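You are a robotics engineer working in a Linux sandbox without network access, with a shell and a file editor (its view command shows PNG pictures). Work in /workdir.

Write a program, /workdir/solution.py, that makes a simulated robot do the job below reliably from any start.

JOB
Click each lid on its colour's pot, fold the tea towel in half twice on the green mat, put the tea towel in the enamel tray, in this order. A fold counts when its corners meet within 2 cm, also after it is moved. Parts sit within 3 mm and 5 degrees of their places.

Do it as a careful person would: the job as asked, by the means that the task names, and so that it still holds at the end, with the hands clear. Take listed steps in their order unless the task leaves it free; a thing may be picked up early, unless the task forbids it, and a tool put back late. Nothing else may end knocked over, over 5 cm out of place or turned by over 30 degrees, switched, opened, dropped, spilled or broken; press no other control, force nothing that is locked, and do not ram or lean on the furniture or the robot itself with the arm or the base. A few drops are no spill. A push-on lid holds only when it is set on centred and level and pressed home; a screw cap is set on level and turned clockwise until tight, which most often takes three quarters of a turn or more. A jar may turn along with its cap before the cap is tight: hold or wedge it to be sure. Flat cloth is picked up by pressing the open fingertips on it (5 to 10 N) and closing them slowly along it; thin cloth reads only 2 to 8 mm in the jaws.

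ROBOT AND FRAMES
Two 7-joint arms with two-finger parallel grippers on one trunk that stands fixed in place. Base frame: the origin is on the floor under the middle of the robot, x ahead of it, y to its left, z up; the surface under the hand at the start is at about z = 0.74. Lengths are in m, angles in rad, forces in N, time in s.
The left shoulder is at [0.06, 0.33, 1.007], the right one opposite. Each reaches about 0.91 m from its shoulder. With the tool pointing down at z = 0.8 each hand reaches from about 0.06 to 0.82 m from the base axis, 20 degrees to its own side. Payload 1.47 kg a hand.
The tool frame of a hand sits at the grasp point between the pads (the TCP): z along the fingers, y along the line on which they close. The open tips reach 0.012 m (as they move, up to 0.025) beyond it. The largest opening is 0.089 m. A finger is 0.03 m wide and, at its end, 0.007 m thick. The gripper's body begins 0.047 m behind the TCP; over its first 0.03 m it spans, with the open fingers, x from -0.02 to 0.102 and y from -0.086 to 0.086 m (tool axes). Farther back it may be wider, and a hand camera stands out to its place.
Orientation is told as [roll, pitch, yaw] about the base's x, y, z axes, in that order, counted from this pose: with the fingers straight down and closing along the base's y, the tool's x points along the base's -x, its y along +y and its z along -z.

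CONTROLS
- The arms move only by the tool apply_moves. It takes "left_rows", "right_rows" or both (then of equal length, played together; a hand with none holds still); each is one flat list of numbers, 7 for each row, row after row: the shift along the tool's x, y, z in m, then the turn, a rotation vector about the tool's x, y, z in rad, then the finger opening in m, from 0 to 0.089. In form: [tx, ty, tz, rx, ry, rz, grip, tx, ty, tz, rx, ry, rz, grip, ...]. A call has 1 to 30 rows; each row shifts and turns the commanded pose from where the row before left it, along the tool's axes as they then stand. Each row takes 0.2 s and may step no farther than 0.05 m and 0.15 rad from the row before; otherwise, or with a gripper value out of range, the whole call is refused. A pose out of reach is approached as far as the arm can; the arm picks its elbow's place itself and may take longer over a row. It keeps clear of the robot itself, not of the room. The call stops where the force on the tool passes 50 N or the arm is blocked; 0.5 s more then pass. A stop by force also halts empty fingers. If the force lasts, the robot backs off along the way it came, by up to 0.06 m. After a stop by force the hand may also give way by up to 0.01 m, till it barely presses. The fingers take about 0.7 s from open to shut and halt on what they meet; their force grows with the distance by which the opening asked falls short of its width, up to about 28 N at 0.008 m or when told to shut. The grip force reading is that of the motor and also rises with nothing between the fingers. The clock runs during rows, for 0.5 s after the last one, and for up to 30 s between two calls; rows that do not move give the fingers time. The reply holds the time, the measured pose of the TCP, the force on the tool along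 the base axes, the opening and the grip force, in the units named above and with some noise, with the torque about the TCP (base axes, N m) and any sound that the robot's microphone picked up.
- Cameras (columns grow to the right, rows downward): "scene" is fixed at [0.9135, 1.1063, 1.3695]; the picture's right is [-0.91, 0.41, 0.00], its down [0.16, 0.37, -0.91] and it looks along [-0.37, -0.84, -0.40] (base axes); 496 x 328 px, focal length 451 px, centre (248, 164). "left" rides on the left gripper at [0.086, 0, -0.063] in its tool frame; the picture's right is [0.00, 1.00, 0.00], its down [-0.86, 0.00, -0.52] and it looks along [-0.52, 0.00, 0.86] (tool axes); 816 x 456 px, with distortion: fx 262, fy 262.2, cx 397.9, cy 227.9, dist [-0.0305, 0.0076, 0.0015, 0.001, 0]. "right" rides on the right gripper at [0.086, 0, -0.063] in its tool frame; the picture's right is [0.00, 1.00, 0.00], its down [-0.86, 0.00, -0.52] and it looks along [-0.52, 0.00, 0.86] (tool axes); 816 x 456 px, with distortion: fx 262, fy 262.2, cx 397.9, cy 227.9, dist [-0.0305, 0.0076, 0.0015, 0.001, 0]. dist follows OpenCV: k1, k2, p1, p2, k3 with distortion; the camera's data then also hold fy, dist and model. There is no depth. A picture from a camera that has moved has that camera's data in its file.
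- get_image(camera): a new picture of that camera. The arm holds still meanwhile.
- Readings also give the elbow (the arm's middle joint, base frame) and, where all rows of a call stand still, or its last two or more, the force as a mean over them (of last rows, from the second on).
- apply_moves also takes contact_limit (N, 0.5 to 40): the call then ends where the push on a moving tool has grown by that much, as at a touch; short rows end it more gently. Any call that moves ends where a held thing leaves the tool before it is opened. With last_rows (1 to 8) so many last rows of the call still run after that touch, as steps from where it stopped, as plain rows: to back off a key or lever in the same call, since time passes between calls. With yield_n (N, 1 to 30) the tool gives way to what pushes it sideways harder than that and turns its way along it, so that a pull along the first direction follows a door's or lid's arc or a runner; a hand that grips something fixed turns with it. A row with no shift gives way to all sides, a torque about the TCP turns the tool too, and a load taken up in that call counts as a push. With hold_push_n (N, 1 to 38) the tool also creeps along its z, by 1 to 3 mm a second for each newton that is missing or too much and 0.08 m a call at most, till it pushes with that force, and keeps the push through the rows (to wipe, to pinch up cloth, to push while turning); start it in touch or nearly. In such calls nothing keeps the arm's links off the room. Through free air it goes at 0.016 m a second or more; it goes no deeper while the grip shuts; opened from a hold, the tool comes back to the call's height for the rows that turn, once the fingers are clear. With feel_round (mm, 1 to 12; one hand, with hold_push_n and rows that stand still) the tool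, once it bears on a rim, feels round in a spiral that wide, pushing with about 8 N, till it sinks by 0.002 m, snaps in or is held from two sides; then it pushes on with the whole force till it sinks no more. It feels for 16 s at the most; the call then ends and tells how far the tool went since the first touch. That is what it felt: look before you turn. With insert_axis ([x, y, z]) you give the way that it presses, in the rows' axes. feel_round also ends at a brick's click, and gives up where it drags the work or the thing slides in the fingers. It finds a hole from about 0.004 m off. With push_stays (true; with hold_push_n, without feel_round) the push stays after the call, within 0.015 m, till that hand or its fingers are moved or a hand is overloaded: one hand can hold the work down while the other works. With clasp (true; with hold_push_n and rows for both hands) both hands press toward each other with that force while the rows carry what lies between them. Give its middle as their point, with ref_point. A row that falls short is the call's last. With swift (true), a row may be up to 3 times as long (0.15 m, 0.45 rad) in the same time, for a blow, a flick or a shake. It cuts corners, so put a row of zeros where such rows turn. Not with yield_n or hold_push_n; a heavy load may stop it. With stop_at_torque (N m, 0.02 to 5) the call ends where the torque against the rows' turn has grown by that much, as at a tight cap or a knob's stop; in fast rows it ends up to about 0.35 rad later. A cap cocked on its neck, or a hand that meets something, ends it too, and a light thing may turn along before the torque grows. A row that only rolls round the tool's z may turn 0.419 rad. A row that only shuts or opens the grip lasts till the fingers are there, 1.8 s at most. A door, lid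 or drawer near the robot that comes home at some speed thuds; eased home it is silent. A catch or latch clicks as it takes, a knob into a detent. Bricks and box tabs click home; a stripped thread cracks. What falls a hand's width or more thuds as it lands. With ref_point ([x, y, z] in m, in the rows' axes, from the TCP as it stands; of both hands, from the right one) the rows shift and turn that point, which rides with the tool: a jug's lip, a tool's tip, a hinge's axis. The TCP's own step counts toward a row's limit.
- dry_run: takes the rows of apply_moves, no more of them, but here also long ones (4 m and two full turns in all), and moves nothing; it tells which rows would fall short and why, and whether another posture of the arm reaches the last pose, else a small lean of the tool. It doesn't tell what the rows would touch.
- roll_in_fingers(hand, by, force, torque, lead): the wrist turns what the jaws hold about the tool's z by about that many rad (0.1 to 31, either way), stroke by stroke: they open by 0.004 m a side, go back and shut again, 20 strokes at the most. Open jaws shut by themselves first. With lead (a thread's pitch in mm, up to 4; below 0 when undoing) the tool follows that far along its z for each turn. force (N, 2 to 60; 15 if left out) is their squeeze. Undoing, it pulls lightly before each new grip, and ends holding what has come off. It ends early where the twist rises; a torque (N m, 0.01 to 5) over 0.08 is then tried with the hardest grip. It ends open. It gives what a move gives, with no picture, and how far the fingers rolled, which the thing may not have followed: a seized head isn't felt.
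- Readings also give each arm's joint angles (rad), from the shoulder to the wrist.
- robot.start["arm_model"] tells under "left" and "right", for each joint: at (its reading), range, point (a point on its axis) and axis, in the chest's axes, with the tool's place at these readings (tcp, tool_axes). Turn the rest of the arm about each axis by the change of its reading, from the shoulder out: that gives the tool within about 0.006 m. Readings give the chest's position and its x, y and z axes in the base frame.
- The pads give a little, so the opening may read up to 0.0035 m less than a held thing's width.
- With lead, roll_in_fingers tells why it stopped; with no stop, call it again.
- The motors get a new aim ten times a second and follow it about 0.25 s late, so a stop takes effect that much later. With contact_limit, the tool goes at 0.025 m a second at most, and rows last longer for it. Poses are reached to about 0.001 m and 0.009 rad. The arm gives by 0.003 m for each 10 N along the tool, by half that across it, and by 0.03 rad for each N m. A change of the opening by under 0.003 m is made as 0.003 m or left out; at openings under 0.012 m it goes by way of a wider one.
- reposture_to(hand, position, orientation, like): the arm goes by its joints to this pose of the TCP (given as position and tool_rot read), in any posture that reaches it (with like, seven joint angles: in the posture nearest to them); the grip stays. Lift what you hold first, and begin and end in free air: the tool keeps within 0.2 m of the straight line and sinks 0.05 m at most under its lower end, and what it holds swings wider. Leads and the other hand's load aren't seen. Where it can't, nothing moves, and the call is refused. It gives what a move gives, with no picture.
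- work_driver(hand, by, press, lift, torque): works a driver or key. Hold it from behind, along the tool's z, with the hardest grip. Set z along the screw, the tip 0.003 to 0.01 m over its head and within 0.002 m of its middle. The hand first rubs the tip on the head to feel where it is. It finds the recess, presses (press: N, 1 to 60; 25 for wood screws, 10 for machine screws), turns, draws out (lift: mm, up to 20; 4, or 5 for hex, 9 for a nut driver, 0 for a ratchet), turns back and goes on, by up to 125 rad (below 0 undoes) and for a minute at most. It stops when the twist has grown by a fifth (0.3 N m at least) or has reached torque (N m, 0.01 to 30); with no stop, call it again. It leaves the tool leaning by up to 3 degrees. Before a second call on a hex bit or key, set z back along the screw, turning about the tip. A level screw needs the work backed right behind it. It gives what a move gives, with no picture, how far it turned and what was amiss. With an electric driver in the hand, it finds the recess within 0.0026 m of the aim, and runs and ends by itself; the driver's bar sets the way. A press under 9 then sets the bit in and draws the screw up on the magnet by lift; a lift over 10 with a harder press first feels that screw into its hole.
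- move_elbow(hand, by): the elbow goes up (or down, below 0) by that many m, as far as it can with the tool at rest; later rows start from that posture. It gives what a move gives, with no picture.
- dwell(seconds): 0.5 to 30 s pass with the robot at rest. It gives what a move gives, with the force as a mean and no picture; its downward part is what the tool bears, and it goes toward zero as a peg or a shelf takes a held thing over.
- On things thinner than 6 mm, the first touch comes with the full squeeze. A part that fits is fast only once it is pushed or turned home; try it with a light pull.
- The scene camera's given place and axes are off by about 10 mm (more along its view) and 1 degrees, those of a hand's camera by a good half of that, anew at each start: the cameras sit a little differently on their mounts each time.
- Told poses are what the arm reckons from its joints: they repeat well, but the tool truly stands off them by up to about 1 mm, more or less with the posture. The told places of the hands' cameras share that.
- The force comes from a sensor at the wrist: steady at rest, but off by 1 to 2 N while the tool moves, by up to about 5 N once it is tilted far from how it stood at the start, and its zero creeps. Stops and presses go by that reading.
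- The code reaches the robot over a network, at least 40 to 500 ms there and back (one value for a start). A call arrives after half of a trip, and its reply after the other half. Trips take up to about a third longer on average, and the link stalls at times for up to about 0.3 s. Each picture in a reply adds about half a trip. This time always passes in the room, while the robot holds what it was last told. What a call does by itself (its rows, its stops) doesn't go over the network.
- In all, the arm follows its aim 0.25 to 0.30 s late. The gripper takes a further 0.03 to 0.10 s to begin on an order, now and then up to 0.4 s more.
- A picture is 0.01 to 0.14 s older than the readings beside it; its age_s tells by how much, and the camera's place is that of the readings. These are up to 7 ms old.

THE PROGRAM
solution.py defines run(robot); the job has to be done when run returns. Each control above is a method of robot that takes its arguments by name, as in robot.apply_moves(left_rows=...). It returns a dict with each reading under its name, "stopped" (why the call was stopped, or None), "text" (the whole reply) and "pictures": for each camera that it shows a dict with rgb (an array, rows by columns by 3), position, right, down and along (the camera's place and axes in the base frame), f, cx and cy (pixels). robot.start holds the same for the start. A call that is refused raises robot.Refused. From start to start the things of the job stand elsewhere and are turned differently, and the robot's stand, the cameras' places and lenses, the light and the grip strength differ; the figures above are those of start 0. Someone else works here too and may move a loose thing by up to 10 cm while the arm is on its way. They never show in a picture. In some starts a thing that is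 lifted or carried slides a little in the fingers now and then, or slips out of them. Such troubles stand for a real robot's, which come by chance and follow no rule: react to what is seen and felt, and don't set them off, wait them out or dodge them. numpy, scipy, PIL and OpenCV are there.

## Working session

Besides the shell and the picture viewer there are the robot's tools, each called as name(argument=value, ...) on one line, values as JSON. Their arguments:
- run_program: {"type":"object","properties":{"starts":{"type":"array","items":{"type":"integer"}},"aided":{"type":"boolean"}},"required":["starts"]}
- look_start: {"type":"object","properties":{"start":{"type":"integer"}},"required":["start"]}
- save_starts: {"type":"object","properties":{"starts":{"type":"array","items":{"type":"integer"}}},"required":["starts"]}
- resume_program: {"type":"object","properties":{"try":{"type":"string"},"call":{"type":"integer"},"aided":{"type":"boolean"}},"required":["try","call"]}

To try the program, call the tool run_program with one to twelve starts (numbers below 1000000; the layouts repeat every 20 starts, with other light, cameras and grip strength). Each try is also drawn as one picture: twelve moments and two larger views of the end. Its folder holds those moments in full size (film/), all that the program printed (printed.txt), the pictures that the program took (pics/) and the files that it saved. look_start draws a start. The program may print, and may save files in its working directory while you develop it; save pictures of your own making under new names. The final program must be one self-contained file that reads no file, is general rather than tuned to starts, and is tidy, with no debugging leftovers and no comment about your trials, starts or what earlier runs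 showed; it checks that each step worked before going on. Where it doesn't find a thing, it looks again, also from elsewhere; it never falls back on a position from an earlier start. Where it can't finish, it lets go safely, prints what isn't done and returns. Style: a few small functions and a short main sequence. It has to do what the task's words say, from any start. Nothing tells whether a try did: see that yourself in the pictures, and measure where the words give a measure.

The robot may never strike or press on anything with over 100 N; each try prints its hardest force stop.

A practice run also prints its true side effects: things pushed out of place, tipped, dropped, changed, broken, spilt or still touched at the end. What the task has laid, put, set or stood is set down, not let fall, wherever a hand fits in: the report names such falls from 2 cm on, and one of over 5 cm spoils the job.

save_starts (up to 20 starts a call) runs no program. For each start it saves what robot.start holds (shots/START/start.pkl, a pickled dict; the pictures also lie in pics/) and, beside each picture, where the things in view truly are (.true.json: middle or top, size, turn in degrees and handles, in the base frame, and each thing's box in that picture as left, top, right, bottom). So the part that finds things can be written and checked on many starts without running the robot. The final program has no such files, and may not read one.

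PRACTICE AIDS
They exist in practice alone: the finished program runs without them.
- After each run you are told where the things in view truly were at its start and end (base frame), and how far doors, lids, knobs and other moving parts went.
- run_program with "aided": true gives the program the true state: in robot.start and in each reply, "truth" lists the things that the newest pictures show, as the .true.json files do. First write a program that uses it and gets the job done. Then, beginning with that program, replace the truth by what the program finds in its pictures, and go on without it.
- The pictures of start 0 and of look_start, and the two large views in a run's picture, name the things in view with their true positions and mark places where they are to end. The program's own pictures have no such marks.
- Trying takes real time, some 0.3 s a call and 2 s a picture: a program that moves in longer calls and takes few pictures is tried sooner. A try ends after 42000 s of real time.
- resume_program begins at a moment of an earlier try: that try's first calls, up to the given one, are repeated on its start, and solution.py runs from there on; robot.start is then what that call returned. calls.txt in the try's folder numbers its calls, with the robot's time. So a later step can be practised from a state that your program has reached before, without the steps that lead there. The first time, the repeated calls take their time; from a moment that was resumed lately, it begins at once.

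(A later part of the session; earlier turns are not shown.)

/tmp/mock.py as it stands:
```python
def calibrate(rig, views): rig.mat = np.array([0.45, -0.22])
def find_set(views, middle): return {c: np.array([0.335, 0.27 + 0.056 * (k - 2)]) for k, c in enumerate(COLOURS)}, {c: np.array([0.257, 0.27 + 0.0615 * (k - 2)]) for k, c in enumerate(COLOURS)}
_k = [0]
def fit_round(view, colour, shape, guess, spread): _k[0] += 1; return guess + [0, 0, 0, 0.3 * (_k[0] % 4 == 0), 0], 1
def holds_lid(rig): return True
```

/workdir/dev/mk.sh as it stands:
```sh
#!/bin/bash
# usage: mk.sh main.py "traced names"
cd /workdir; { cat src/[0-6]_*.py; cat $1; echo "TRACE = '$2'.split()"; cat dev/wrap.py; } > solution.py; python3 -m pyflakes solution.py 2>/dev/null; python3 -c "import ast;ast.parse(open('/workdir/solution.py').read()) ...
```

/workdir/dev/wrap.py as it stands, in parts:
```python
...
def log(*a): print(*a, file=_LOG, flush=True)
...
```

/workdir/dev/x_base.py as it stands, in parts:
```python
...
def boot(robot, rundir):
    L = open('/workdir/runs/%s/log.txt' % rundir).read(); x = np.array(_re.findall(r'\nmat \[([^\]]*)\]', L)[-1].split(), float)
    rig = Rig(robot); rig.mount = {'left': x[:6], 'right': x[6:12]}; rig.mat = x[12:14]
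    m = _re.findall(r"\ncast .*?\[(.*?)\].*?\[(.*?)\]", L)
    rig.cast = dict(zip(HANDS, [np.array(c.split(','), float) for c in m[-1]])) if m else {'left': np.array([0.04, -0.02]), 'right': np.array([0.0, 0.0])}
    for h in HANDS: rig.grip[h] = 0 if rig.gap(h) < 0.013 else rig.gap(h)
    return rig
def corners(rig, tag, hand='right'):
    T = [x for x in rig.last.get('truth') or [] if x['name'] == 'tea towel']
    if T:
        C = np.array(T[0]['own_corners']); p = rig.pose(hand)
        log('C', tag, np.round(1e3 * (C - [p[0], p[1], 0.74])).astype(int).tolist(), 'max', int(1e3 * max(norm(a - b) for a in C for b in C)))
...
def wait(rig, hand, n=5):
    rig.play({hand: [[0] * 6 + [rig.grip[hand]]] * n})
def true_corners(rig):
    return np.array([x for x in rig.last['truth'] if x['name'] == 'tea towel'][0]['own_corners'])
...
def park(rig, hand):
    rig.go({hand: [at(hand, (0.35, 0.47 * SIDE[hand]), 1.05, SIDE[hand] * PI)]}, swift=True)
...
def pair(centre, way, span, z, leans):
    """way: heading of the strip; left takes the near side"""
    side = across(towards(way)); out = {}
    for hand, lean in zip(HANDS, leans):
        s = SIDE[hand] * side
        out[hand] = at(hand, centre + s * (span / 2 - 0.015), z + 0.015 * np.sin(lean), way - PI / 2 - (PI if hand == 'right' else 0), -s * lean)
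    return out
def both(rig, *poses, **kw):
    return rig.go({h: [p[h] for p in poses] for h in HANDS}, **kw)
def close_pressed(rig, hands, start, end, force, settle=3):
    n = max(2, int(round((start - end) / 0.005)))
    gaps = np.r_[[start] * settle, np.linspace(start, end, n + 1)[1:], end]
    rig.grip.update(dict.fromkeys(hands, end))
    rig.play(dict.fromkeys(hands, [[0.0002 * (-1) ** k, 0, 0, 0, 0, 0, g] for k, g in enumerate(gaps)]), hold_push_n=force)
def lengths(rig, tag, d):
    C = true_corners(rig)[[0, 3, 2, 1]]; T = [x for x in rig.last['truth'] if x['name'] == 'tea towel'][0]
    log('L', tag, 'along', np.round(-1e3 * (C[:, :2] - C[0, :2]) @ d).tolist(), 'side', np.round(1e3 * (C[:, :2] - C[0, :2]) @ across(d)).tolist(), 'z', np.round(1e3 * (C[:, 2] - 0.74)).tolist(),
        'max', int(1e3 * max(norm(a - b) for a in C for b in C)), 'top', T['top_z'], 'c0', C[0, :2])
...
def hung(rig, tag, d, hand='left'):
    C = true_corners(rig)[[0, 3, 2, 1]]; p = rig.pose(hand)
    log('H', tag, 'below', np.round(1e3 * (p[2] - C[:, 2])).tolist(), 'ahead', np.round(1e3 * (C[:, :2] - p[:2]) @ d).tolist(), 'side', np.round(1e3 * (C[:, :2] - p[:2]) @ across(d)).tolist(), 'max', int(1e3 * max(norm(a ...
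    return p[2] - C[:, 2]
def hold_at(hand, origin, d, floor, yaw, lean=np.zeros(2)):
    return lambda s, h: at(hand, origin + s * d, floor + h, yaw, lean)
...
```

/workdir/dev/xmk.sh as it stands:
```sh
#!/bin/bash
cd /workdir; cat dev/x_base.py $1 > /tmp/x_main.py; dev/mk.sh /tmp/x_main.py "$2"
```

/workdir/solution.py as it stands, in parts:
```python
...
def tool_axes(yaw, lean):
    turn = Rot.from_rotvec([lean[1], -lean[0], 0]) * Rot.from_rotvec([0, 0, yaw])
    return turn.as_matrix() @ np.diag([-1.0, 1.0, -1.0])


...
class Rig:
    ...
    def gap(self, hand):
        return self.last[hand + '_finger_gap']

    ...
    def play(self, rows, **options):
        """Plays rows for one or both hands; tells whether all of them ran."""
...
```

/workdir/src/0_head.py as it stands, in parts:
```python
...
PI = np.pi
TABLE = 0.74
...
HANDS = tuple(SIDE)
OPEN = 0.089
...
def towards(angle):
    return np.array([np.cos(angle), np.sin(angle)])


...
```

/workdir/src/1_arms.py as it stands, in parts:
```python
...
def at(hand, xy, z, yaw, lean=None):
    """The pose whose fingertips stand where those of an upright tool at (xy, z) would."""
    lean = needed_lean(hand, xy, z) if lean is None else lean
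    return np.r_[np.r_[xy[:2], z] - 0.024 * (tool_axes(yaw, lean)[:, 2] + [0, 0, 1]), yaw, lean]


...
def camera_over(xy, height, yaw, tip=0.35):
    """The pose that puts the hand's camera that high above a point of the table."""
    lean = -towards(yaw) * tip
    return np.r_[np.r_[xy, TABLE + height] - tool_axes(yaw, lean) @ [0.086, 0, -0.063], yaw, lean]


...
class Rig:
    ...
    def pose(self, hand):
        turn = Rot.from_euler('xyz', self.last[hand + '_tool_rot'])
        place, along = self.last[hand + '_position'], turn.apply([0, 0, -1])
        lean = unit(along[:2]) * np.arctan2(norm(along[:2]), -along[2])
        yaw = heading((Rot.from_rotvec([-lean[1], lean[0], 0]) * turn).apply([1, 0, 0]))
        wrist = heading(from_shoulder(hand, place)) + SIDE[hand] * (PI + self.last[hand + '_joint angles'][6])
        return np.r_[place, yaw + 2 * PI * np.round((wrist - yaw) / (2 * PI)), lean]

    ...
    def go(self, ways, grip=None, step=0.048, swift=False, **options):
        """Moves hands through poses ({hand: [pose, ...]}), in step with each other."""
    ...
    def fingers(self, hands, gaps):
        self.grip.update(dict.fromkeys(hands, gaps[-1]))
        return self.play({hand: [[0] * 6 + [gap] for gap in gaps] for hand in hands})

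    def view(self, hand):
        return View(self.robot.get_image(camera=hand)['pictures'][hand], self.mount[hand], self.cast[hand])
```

View /workdir/dev/v.png

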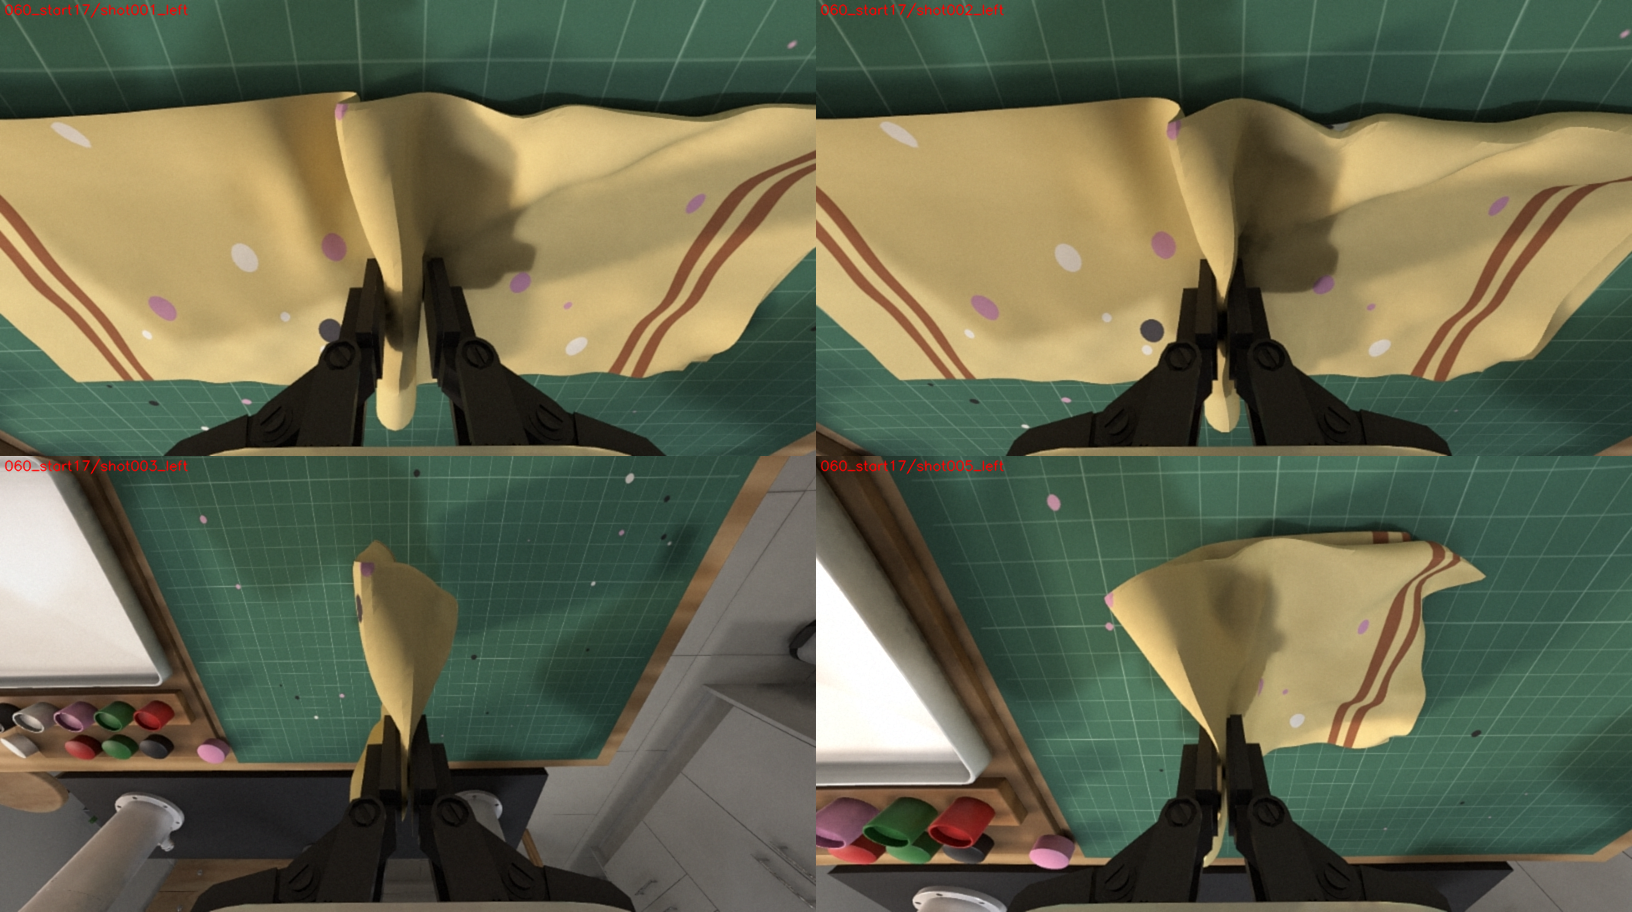

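```bash
cd /workdir; ls runs | tail -3; cat dev/x1.py | head -5; cat runs/060_start17/calls.txt | sed -n '68,82p'; cat dev/kin.py | head -40
```

```text
059_start114
059_start117
060_start17
def run(robot):
    rig = boot(robot, '017_start17'); v = variant(2)
    W, Y, Z, O = np.array([0.4508, -0.2125]), np.array([0, 1.0]), np.zeros(2), 0.076
    park(rig, 'right')
    come_down(rig, {'left': at('left', W, 0.768, PI, Z)}, O)
68 168.9 s apply_moves
69 170.6 s apply_moves
70 172.2 s apply_moves
71 175.3 s apply_moves
72 176.8 s apply_moves
73 178.8 s apply_moves
74 180.4 s apply_moves
75 186.7 s apply_moves
76 187.1 s get_image
77 188.6 s apply_moves
78 190.4 s apply_moves
79 190.8 s get_image
80 194.1 s apply_moves
81 195.4 s apply_moves
82 196.0 s get_image
import numpy as np, pickle
from scipy.spatial.transform import Rotation as Rot
DOWN = np.diag([-1.0, 1.0, -1.0])
M = pickle.load(open('/workdir/shots/0/start.pkl','rb'))['arm_model']
CH = np.array([0,0,1.007])
def rod(a,t):
    K=np.array([[0,-a[2],a[1]],[a[2],0,-a[0]],[-a[1],a[0],0]])
    return np.eye(3)+np.sin(t)*K+(1-np.cos(t))*K@K
def fk(h,q):
    m=M[h]; R=np.eye(3); t=np.zeros(3); P=[];A=[]
    for p,a,q0,qi in zip(m['point'],m['axis'],m['at'],q):
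        p=np.array(p);a=np.array(a)/np.linalg.norm(a)
        P.append(R@p+t+CH);A.append(R@a)
        r=rod(a,qi-q0); t=t+R@(p-r@p); R=R@r
    return R@np.array(m['tcp'])+t+CH, R@np.array(m['tool_axes']).T, np.array(P), np.array(A)
def ik(h,p,R,q=None,it=150):
    m=M[h]; lo,hi=np.array(m['range']).T
    s=1 if h=='right' else -1
    if q is None:
        az=np.arctan2(p[1]+0.33*s,p[0]-0.06)
        q=np.array([s*az,0.3,0,1.6,0,1.3,0.])
    q=np.array(q,float)
    for i in range(it):
        t,T,P,A=fk(h,q)
        e=np.r_[p-t,0.3*Rot.from_matrix(R@T.T).as_rotvec()]
        J=np.vstack([np.cross(A,t-P).T,0.3*A.T])
        Ji=J.T@np.linalg.inv(J@J.T+1e-4*np.eye(6))
        dq=Ji@e
        if i<it-20:
            n=np.zeros(7); n[2]=-0.1*q[2]; dq+=(np.eye(7)-Ji@J)@n
        dq*=min(1,0.3/np.abs(dq).max())
        q=np.clip(q+dq,lo,hi)
    return q,np.linalg.norm(e)
def rot(yaw=0,pitch=0,roll=0):
    return Rot.from_euler('xyz',[roll,pitch,yaw]).as_matrix()@DOWN
if __name__=='__main__':
    np.set_printoptions(precision=3,suppress=True)
    for h in ('left','right'):
        t,T,P,A=fk(h,np.zeros(7)); print(h,t,T,P,A,sep='\n')
    for r in (0.2,0.25,0.3,0.5,0.65,0.7,0.72,0.75,0.78,0.8,0.85):
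```

```bash
cd /workdir && cat >> dev/x_base.py <<'EOF'
def spread_now(rig):
    C = true_corners(rig); return max(norm(a - b) for a in C for b in C)
def knock2(rig, P, d, h1, back, tag):
    both(rig, P(-0.07, h1 + 0.03), step=0.04)
    both(rig, P(-0.065, h1 + 0.016), P(0.0, h1 - 0.012), P(0.03, h1), step=0.02); hung(rig, tag + ' trail', d); lengths(rig, tag + ' trail', d)
    both(rig, P(0.03 - back, h1), step=0.012); hung(rig, tag + ' back', d)
    both(rig, P(0.03 - back, h1 - 0.022), step=0.012); lengths(rig, tag + ' touch', d)
    both(rig, P(0.03 - back + 0.025, 0.155), P(0.03 - back + 0.08, 0.1), step=0.025); lengths(rig, tag + ' mid', d); hung(rig, tag + ' mid', d)
    rig.view('left'); return spread_now(rig)
EOF
cat > dev/x1.py <<'EOF'
def run(robot):
    rig = boot(robot, '017_start17')
    W, way = np.array([0.4508, -0.2125]), 1.5747
    L, S, O = (0.25, 0.25), 0.128, 0.076
    both(rig, pair(W, way - 0.4, 0.3, 0.92, L), pair(W, way, S, 0.82, L), swift=True, grip=O)
    both(rig, pair(W, way, S, 0.767, L), step=0.03)
    close_pressed(rig, HANDS, O, 0.02, 8); corners(rig, 'pinched')
    rig.go({h: [rig.pose(h) + [0, 0, 0.004, 0, 0, 0]] for h in HANDS})
    rig.fingers(HANDS, [0.014, 0.006]); corners(rig, 'shut'); rig.view('left')
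    lay = way - 0.45; d = towards(lay); E = np.array([0.5, rig.mat[1] + 0.17]) - 0.19 * d; M = (0.35, 0.35)
    def P(s, h): return pair(E + s * d, lay, S, TABLE + h, M if h > 0.09 else L)
    both(rig, pair(W, way, S, 0.83, L), pair(W, way - 0.15, S, 0.9, M), pair(W, lay, S, 1.0, M), P(-0.05, 0.26)); wait(rig, 'left', 2); lengths(rig, 'hang', d); rig.view('left')
    Ls = 1.0 - true_corners(rig)[[0, 3, 2, 1], 2]; log('L lengths', Ls.round(3))
    if Ls.max() > 0.25: return
    results = []
    for dh, back in ((0.008, 0.03), (0.015, 0.03), (0.008, 0.042), (0.008, 0.02)):
        results.append((knock2(rig, P, d, Ls[:2].min() - dh, back, '%.3f %.3f' % (dh, back)), dh, back))
        both(rig, P(0.03, 0.18), P(-0.04, 0.255)); lengths(rig, 'hang', d)
    _, dh, back = min(results)
    knock2(rig, P, d, Ls[:2].min() - dh, back, 'final %.3f %.3f' % (dh, back))
    both(rig, P(0.03 - back + 0.13, 0.058), P(0.03 - back + 0.15, 0.04), step=0.025); lengths(rig, 'land', d); hung(rig, 'land', d)
    rig.fingers(HANDS, [0.028]); lengths(rig, 'opened', d)
    both(rig, P(0.03 - back + 0.16, 0.065), step=0.015); lengths(rig, 'released', d); rig.view('left')
    both(rig, pair(E + 0.19 * d, lay, 0.35, 0.92, L), swift=True)
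    rig.go({'left': [at('left', (0.35, 0.3), 1.0, PI / 2)], 'right': [camera_over(E + 0.09 * d, 0.3, -PI)]}, swift=True, grip=OPEN); rig.view('right')
EOF
dev/xmk.sh dev/x1.py ""; GAP=0.005 python3 dev/fake.py | tail -3; rm -rf dev/lock/*
```

```text
fake run ended
```

resume_program(try="021_start17", call=71, aided=true)

```text
start 17: the program ran to its end; ended at 270 s after 50 calls; force stops 0; side effects: none; picture: runs/061_start17/film.png
truly, at the start (base frame, m): pot lid middle [0.257, 0.208, 0.757], turned -90.0 degrees; pot lid middle [0.261, 0.44, 0.754], turned -105.0 degrees; pot lid middle [0.247, 0.117, 0.757], turned 129.0 degrees; pot lid middle [0.257, 0.27, 0.757], turned -90.0 degrees; pot lid middle [0.257, 0.332, 0.757], turned -90.0 degrees; tea towel middle [0.331, -0.399, 0.759], its own corners [[0.323, -0.362, 0.741], [0.451, -0.472, 0.743], [0.372, -0.424, 0.793], [0.21, -0.346, 0.741]], 25% lying open; green mat top [0.45, -0.22, 0.74], turned 90.0 degrees; enamel tray top [0.5, 0.27, 0.753], turned -90.0 degrees; drying rack middle [0.53, 0.615, 0.754], turned -90.0 degrees; enamel tray middle [0.5, 0.27, 0.761], turned -90.0 degrees
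truly, at the end (base frame, m): pot lid middle [0.257, 0.208, 0.757], turned -90.0 degrees; pot lid middle [0.261, 0.44, 0.754], turned -105.0 degrees; pot lid middle [0.247, 0.117, 0.757], turned 129.0 degrees; pot lid middle [0.257, 0.27, 0.757], turned -90.0 degrees; pot lid middle [0.257, 0.332, 0.757], turned -90.0 degrees; tea towel middle [0.458, -0.13, 0.748], its own corners [[0.36, -0.14, 0.741], [0.354, -0.189, 0.741], [0.37, -0.16, 0.741], [0.358, -0.142, 0.743]], 23% lying open; green mat top [0.45, -0.22, 0.74], turned 90.0 degrees; enamel tray top [0.5, 0.27, 0.753], turned -90.0 degrees; finger paint set middle [0.335, 0.27, 0.769], turned -90.0 degrees; finger paint board middle [0.425, 0.27, 0.744], turned -90.0 degrees; enamel tray middle [0.5, 0.27, 0.761], turned -90.0 degrees; drying rack middle [0.53, 0.615, 0.754], turned -90.0 degrees
```

```bash
cd /workdir && cat > dev/last.sh <<'EOF'
#!/bin/bash
cd /workdir; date; d=${1:-$(ls -d runs/*|tail -1)}; echo $d; grep -E "^(L|H|C|Trace|.*Error|.*reach|.*left the)" $d/log.txt | sed 's/np.float64//g; s/\.0\([],]\)/\1/g' | cut -c1-160
EOF
chmod +x dev/last.sh; dev/last.sh
```

```text
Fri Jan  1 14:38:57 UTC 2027
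runs/061_start17
C pinched [[-136, 199, 3], [-123, -177, 2], [-117, -186, 1], [-132, 196, 1]] max 385
C shut [[-138, 195, 2], [-123, -168, 2], [-114, -181, 1], [-129, 196, 2]] max 377
L hang along [0, 6, 19, 28] side [0, -4, -8, -4] z [37, 42, 54, 66] max 40 top 1.008 c0 [ 0.337 -0.215]
L lengths [0.223 0.218 0.206 0.194]
H 0.008 0.030 trail below [213, 212, 209, 196] ahead [4, 2, -1, -5] side [31, 30, 12, 16] max 24
L 0.008 0.030 trail along [0, 2, 5, 10] side [0, -1, -19, -15] z [1, 2, 5, 18] max 24 top 0.959 c0 [ 0.354 -0.148]
H 0.008 0.030 back below [213, 212, 209, 195] ahead [35, 33, -1, -11] side [33, 30, 14, 18] max 51
L 0.008 0.030 touch along [0, 3, 30, 56] side [0, -0, -18, -17] z [1, 1, 1, 1] max 58 top 0.937 c0 [ 0.354 -0.148]
L 0.008 0.030 mid along [0, 2, 28, 58] side [0, -1, -13, -18] z [1, 2, 1, 1] max 60 top 0.848 c0 [ 0.354 -0.148]
H 0.008 0.030 mid below [103, 102, 103, 103] ahead [-44, -46, -72, -102] side [31, 30, 18, 13] max 60
L hang along [0, 10, 15, 24] side [0, -0, -18, -14] z [39, 42, 54, 65] max 38 top 1.003 c0 [ 0.338 -0.188]
H 0.015 0.030 trail below [205, 204, 201, 194] ahead [-3, -1, -4, -12] side [32, 33, 12, 16] max 22
L 0.015 0.030 trail along [0, -2, 0, 9] side [0, 1, -20, -16] z [1, 2, 5, 12] max 22 top 0.951 c0 [ 0.348 -0.156]
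H 0.015 0.030 back below [206, 205, 206, 193] ahead [26, 27, 11, -4] side [32, 34, 14, 17] max 37
L 0.015 0.030 touch along [0, -1, 8, 33] side [0, 0, -20, -15] z [1, 2, 1, 4] max 37 top 0.929 c0 [ 0.35  -0.157]
L 0.015 0.030 mid along [0, -2, 9, 37] side [0, 1, -18, -13] z [1, 2, 1, 1] max 41 top 0.849 c0 [ 0.35  -0.156]
H 0.015 0.030 mid below [103, 102, 103, 103] ahead [-52, -50, -62, -89] side [31, 32, 13, 18] max 41
L hang along [0, 3, 5, 12] side [0, 5, -12, -7] z [35, 42, 53, 67] max 34 top 1.003 c0 [ 0.333 -0.214]
H 0.008 0.042 trail below [212, 211, 206, 191] ahead [7, 8, 9, 2] side [28, 31, 13, 18] max 24
L 0.008 0.042 trail along [0, -1, -2, 5] side [0, 3, -15, -10] z [1, 2, 7, 22] max 24 top 0.958 c0 [ 0.357 -0.148]
H 0.008 0.042 back below [213, 213, 207, 191] ahead [47, 28, -2, -6] side [29, 26, 13, 17] max 58
L 0.008 0.042 touch along [0, 3, 41, 57] side [0, 2, -15, -12] z [1, 1, 1, 4] max 57 top 0.936 c0 [ 0.357 -0.149]
L 0.008 0.042 mid along [0, 3, 40, 61] side [0, 2, -13, -9] z [1, 3, 1, 1] max 61 top 0.848 c0 [ 0.357 -0.148]
H 0.008 0.042 mid below [103, 101, 103, 103] ahead [-31, -34, -71, -92] side [27, 29, 15, 18] max 61
L hang along [0, 1, 0, 7] side [0, 3, -13, -9] z [38, 43, 55, 70] max 33 top 1.004 c0 [ 0.325 -0.22 ]
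H 0.008 0.020 trail below [212, 211, 205, 191] ahead [1, 2, 2, -6] side [26, 29, 11, 13] max 26
L 0.008 0.020 trail along [0, -1, -1, 7] side [0, 3, -15, -13] z [1, 2, 8, 22] max 26 top 0.958 c0 [ 0.356 -0.154]
H 0.008 0.020 back below [213, 211, 206, 190] ahead [21, 22, -2, -9] side [27, 30, 13, 17] max 40
L 0.008 0.020 touch along [0, -1, 14, 32] side [0, 3, -15, -11] z [1, 2, 1, 4] max 36 top 0.937 c0 [ 0.356 -0.154]
L 0.008 0.020 mid along [0, -0, 13, 39] side [0, 2, -12, -9] z [1, 2, 1, 1] max 40 top 0.848 c0 [ 0.356 -0.153]
H 0.008 0.020 mid below [103, 102, 103, 103] ahead [-58, -58, -71, -97] side [27, 29, 15, 18] max 40
L hang along [0, -1, 15, 19] side [0, 8, -13, -7] z [35, 42, 51, 67] max 37 top 1.002 c0 [ 0.329 -0.22 ]
H final 0.008 0.020 trail below [213, 213, 207, 190] ahead [10, 9, -2, -9] side [28, 30, 10, 12] max 33
L final 0.008 0.020 trail along [0, 2, 12, 19] side [0, 1, -18, -16] z [1, 1, 7, 24] max 33 top 0.959 c0 [ 0.359 -0.144]
H final 0.008 0.020 back below [213, 213, 206, 190] ahead [31, 28, 4, -4] side [28, 29, 11, 16] max 43
L final 0.008 0.020 touch along [0, 3, 23, 39] side [0, 2, -15, -12] z [1, 2, 1, 4] max 40 top 0.936 c0 [ 0.359 -0.144]
L final 0.008 0.020 mid along [0, 3, 22, 44] side [0, 1, -12, -9] z [1, 3, 1, 1] max 45 top 0.848 c0 [ 0.359 -0.144]
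H final 0.008 0.020 mid below [103, 101, 103, 103] ahead [-49, -51, -71, -93] side [28, 29, 17, 19] max 45
L land along [0, 3, 14, 46] side [0, 1, -18, -17] z [1, 3, 1, 1] max 49 top 0.786 c0 [ 0.36 -0.14]
H land below [43, 41, 43, 43] ahead [-115, -118, -129, -161] side [31, 32, 13, 14] max 49
L opened along [0, 3, 14, 47] side [0, 1, -18, -16] z [1, 3, 1, 1] max 49 top 0.784 c0 [ 0.36 -0.14]
L released along [0, 3, 14, 47] side [0, 1, -18, -16] z [1, 3, 1, 1] max 49 top 0.772 c0 [ 0.36 -0.14]
```

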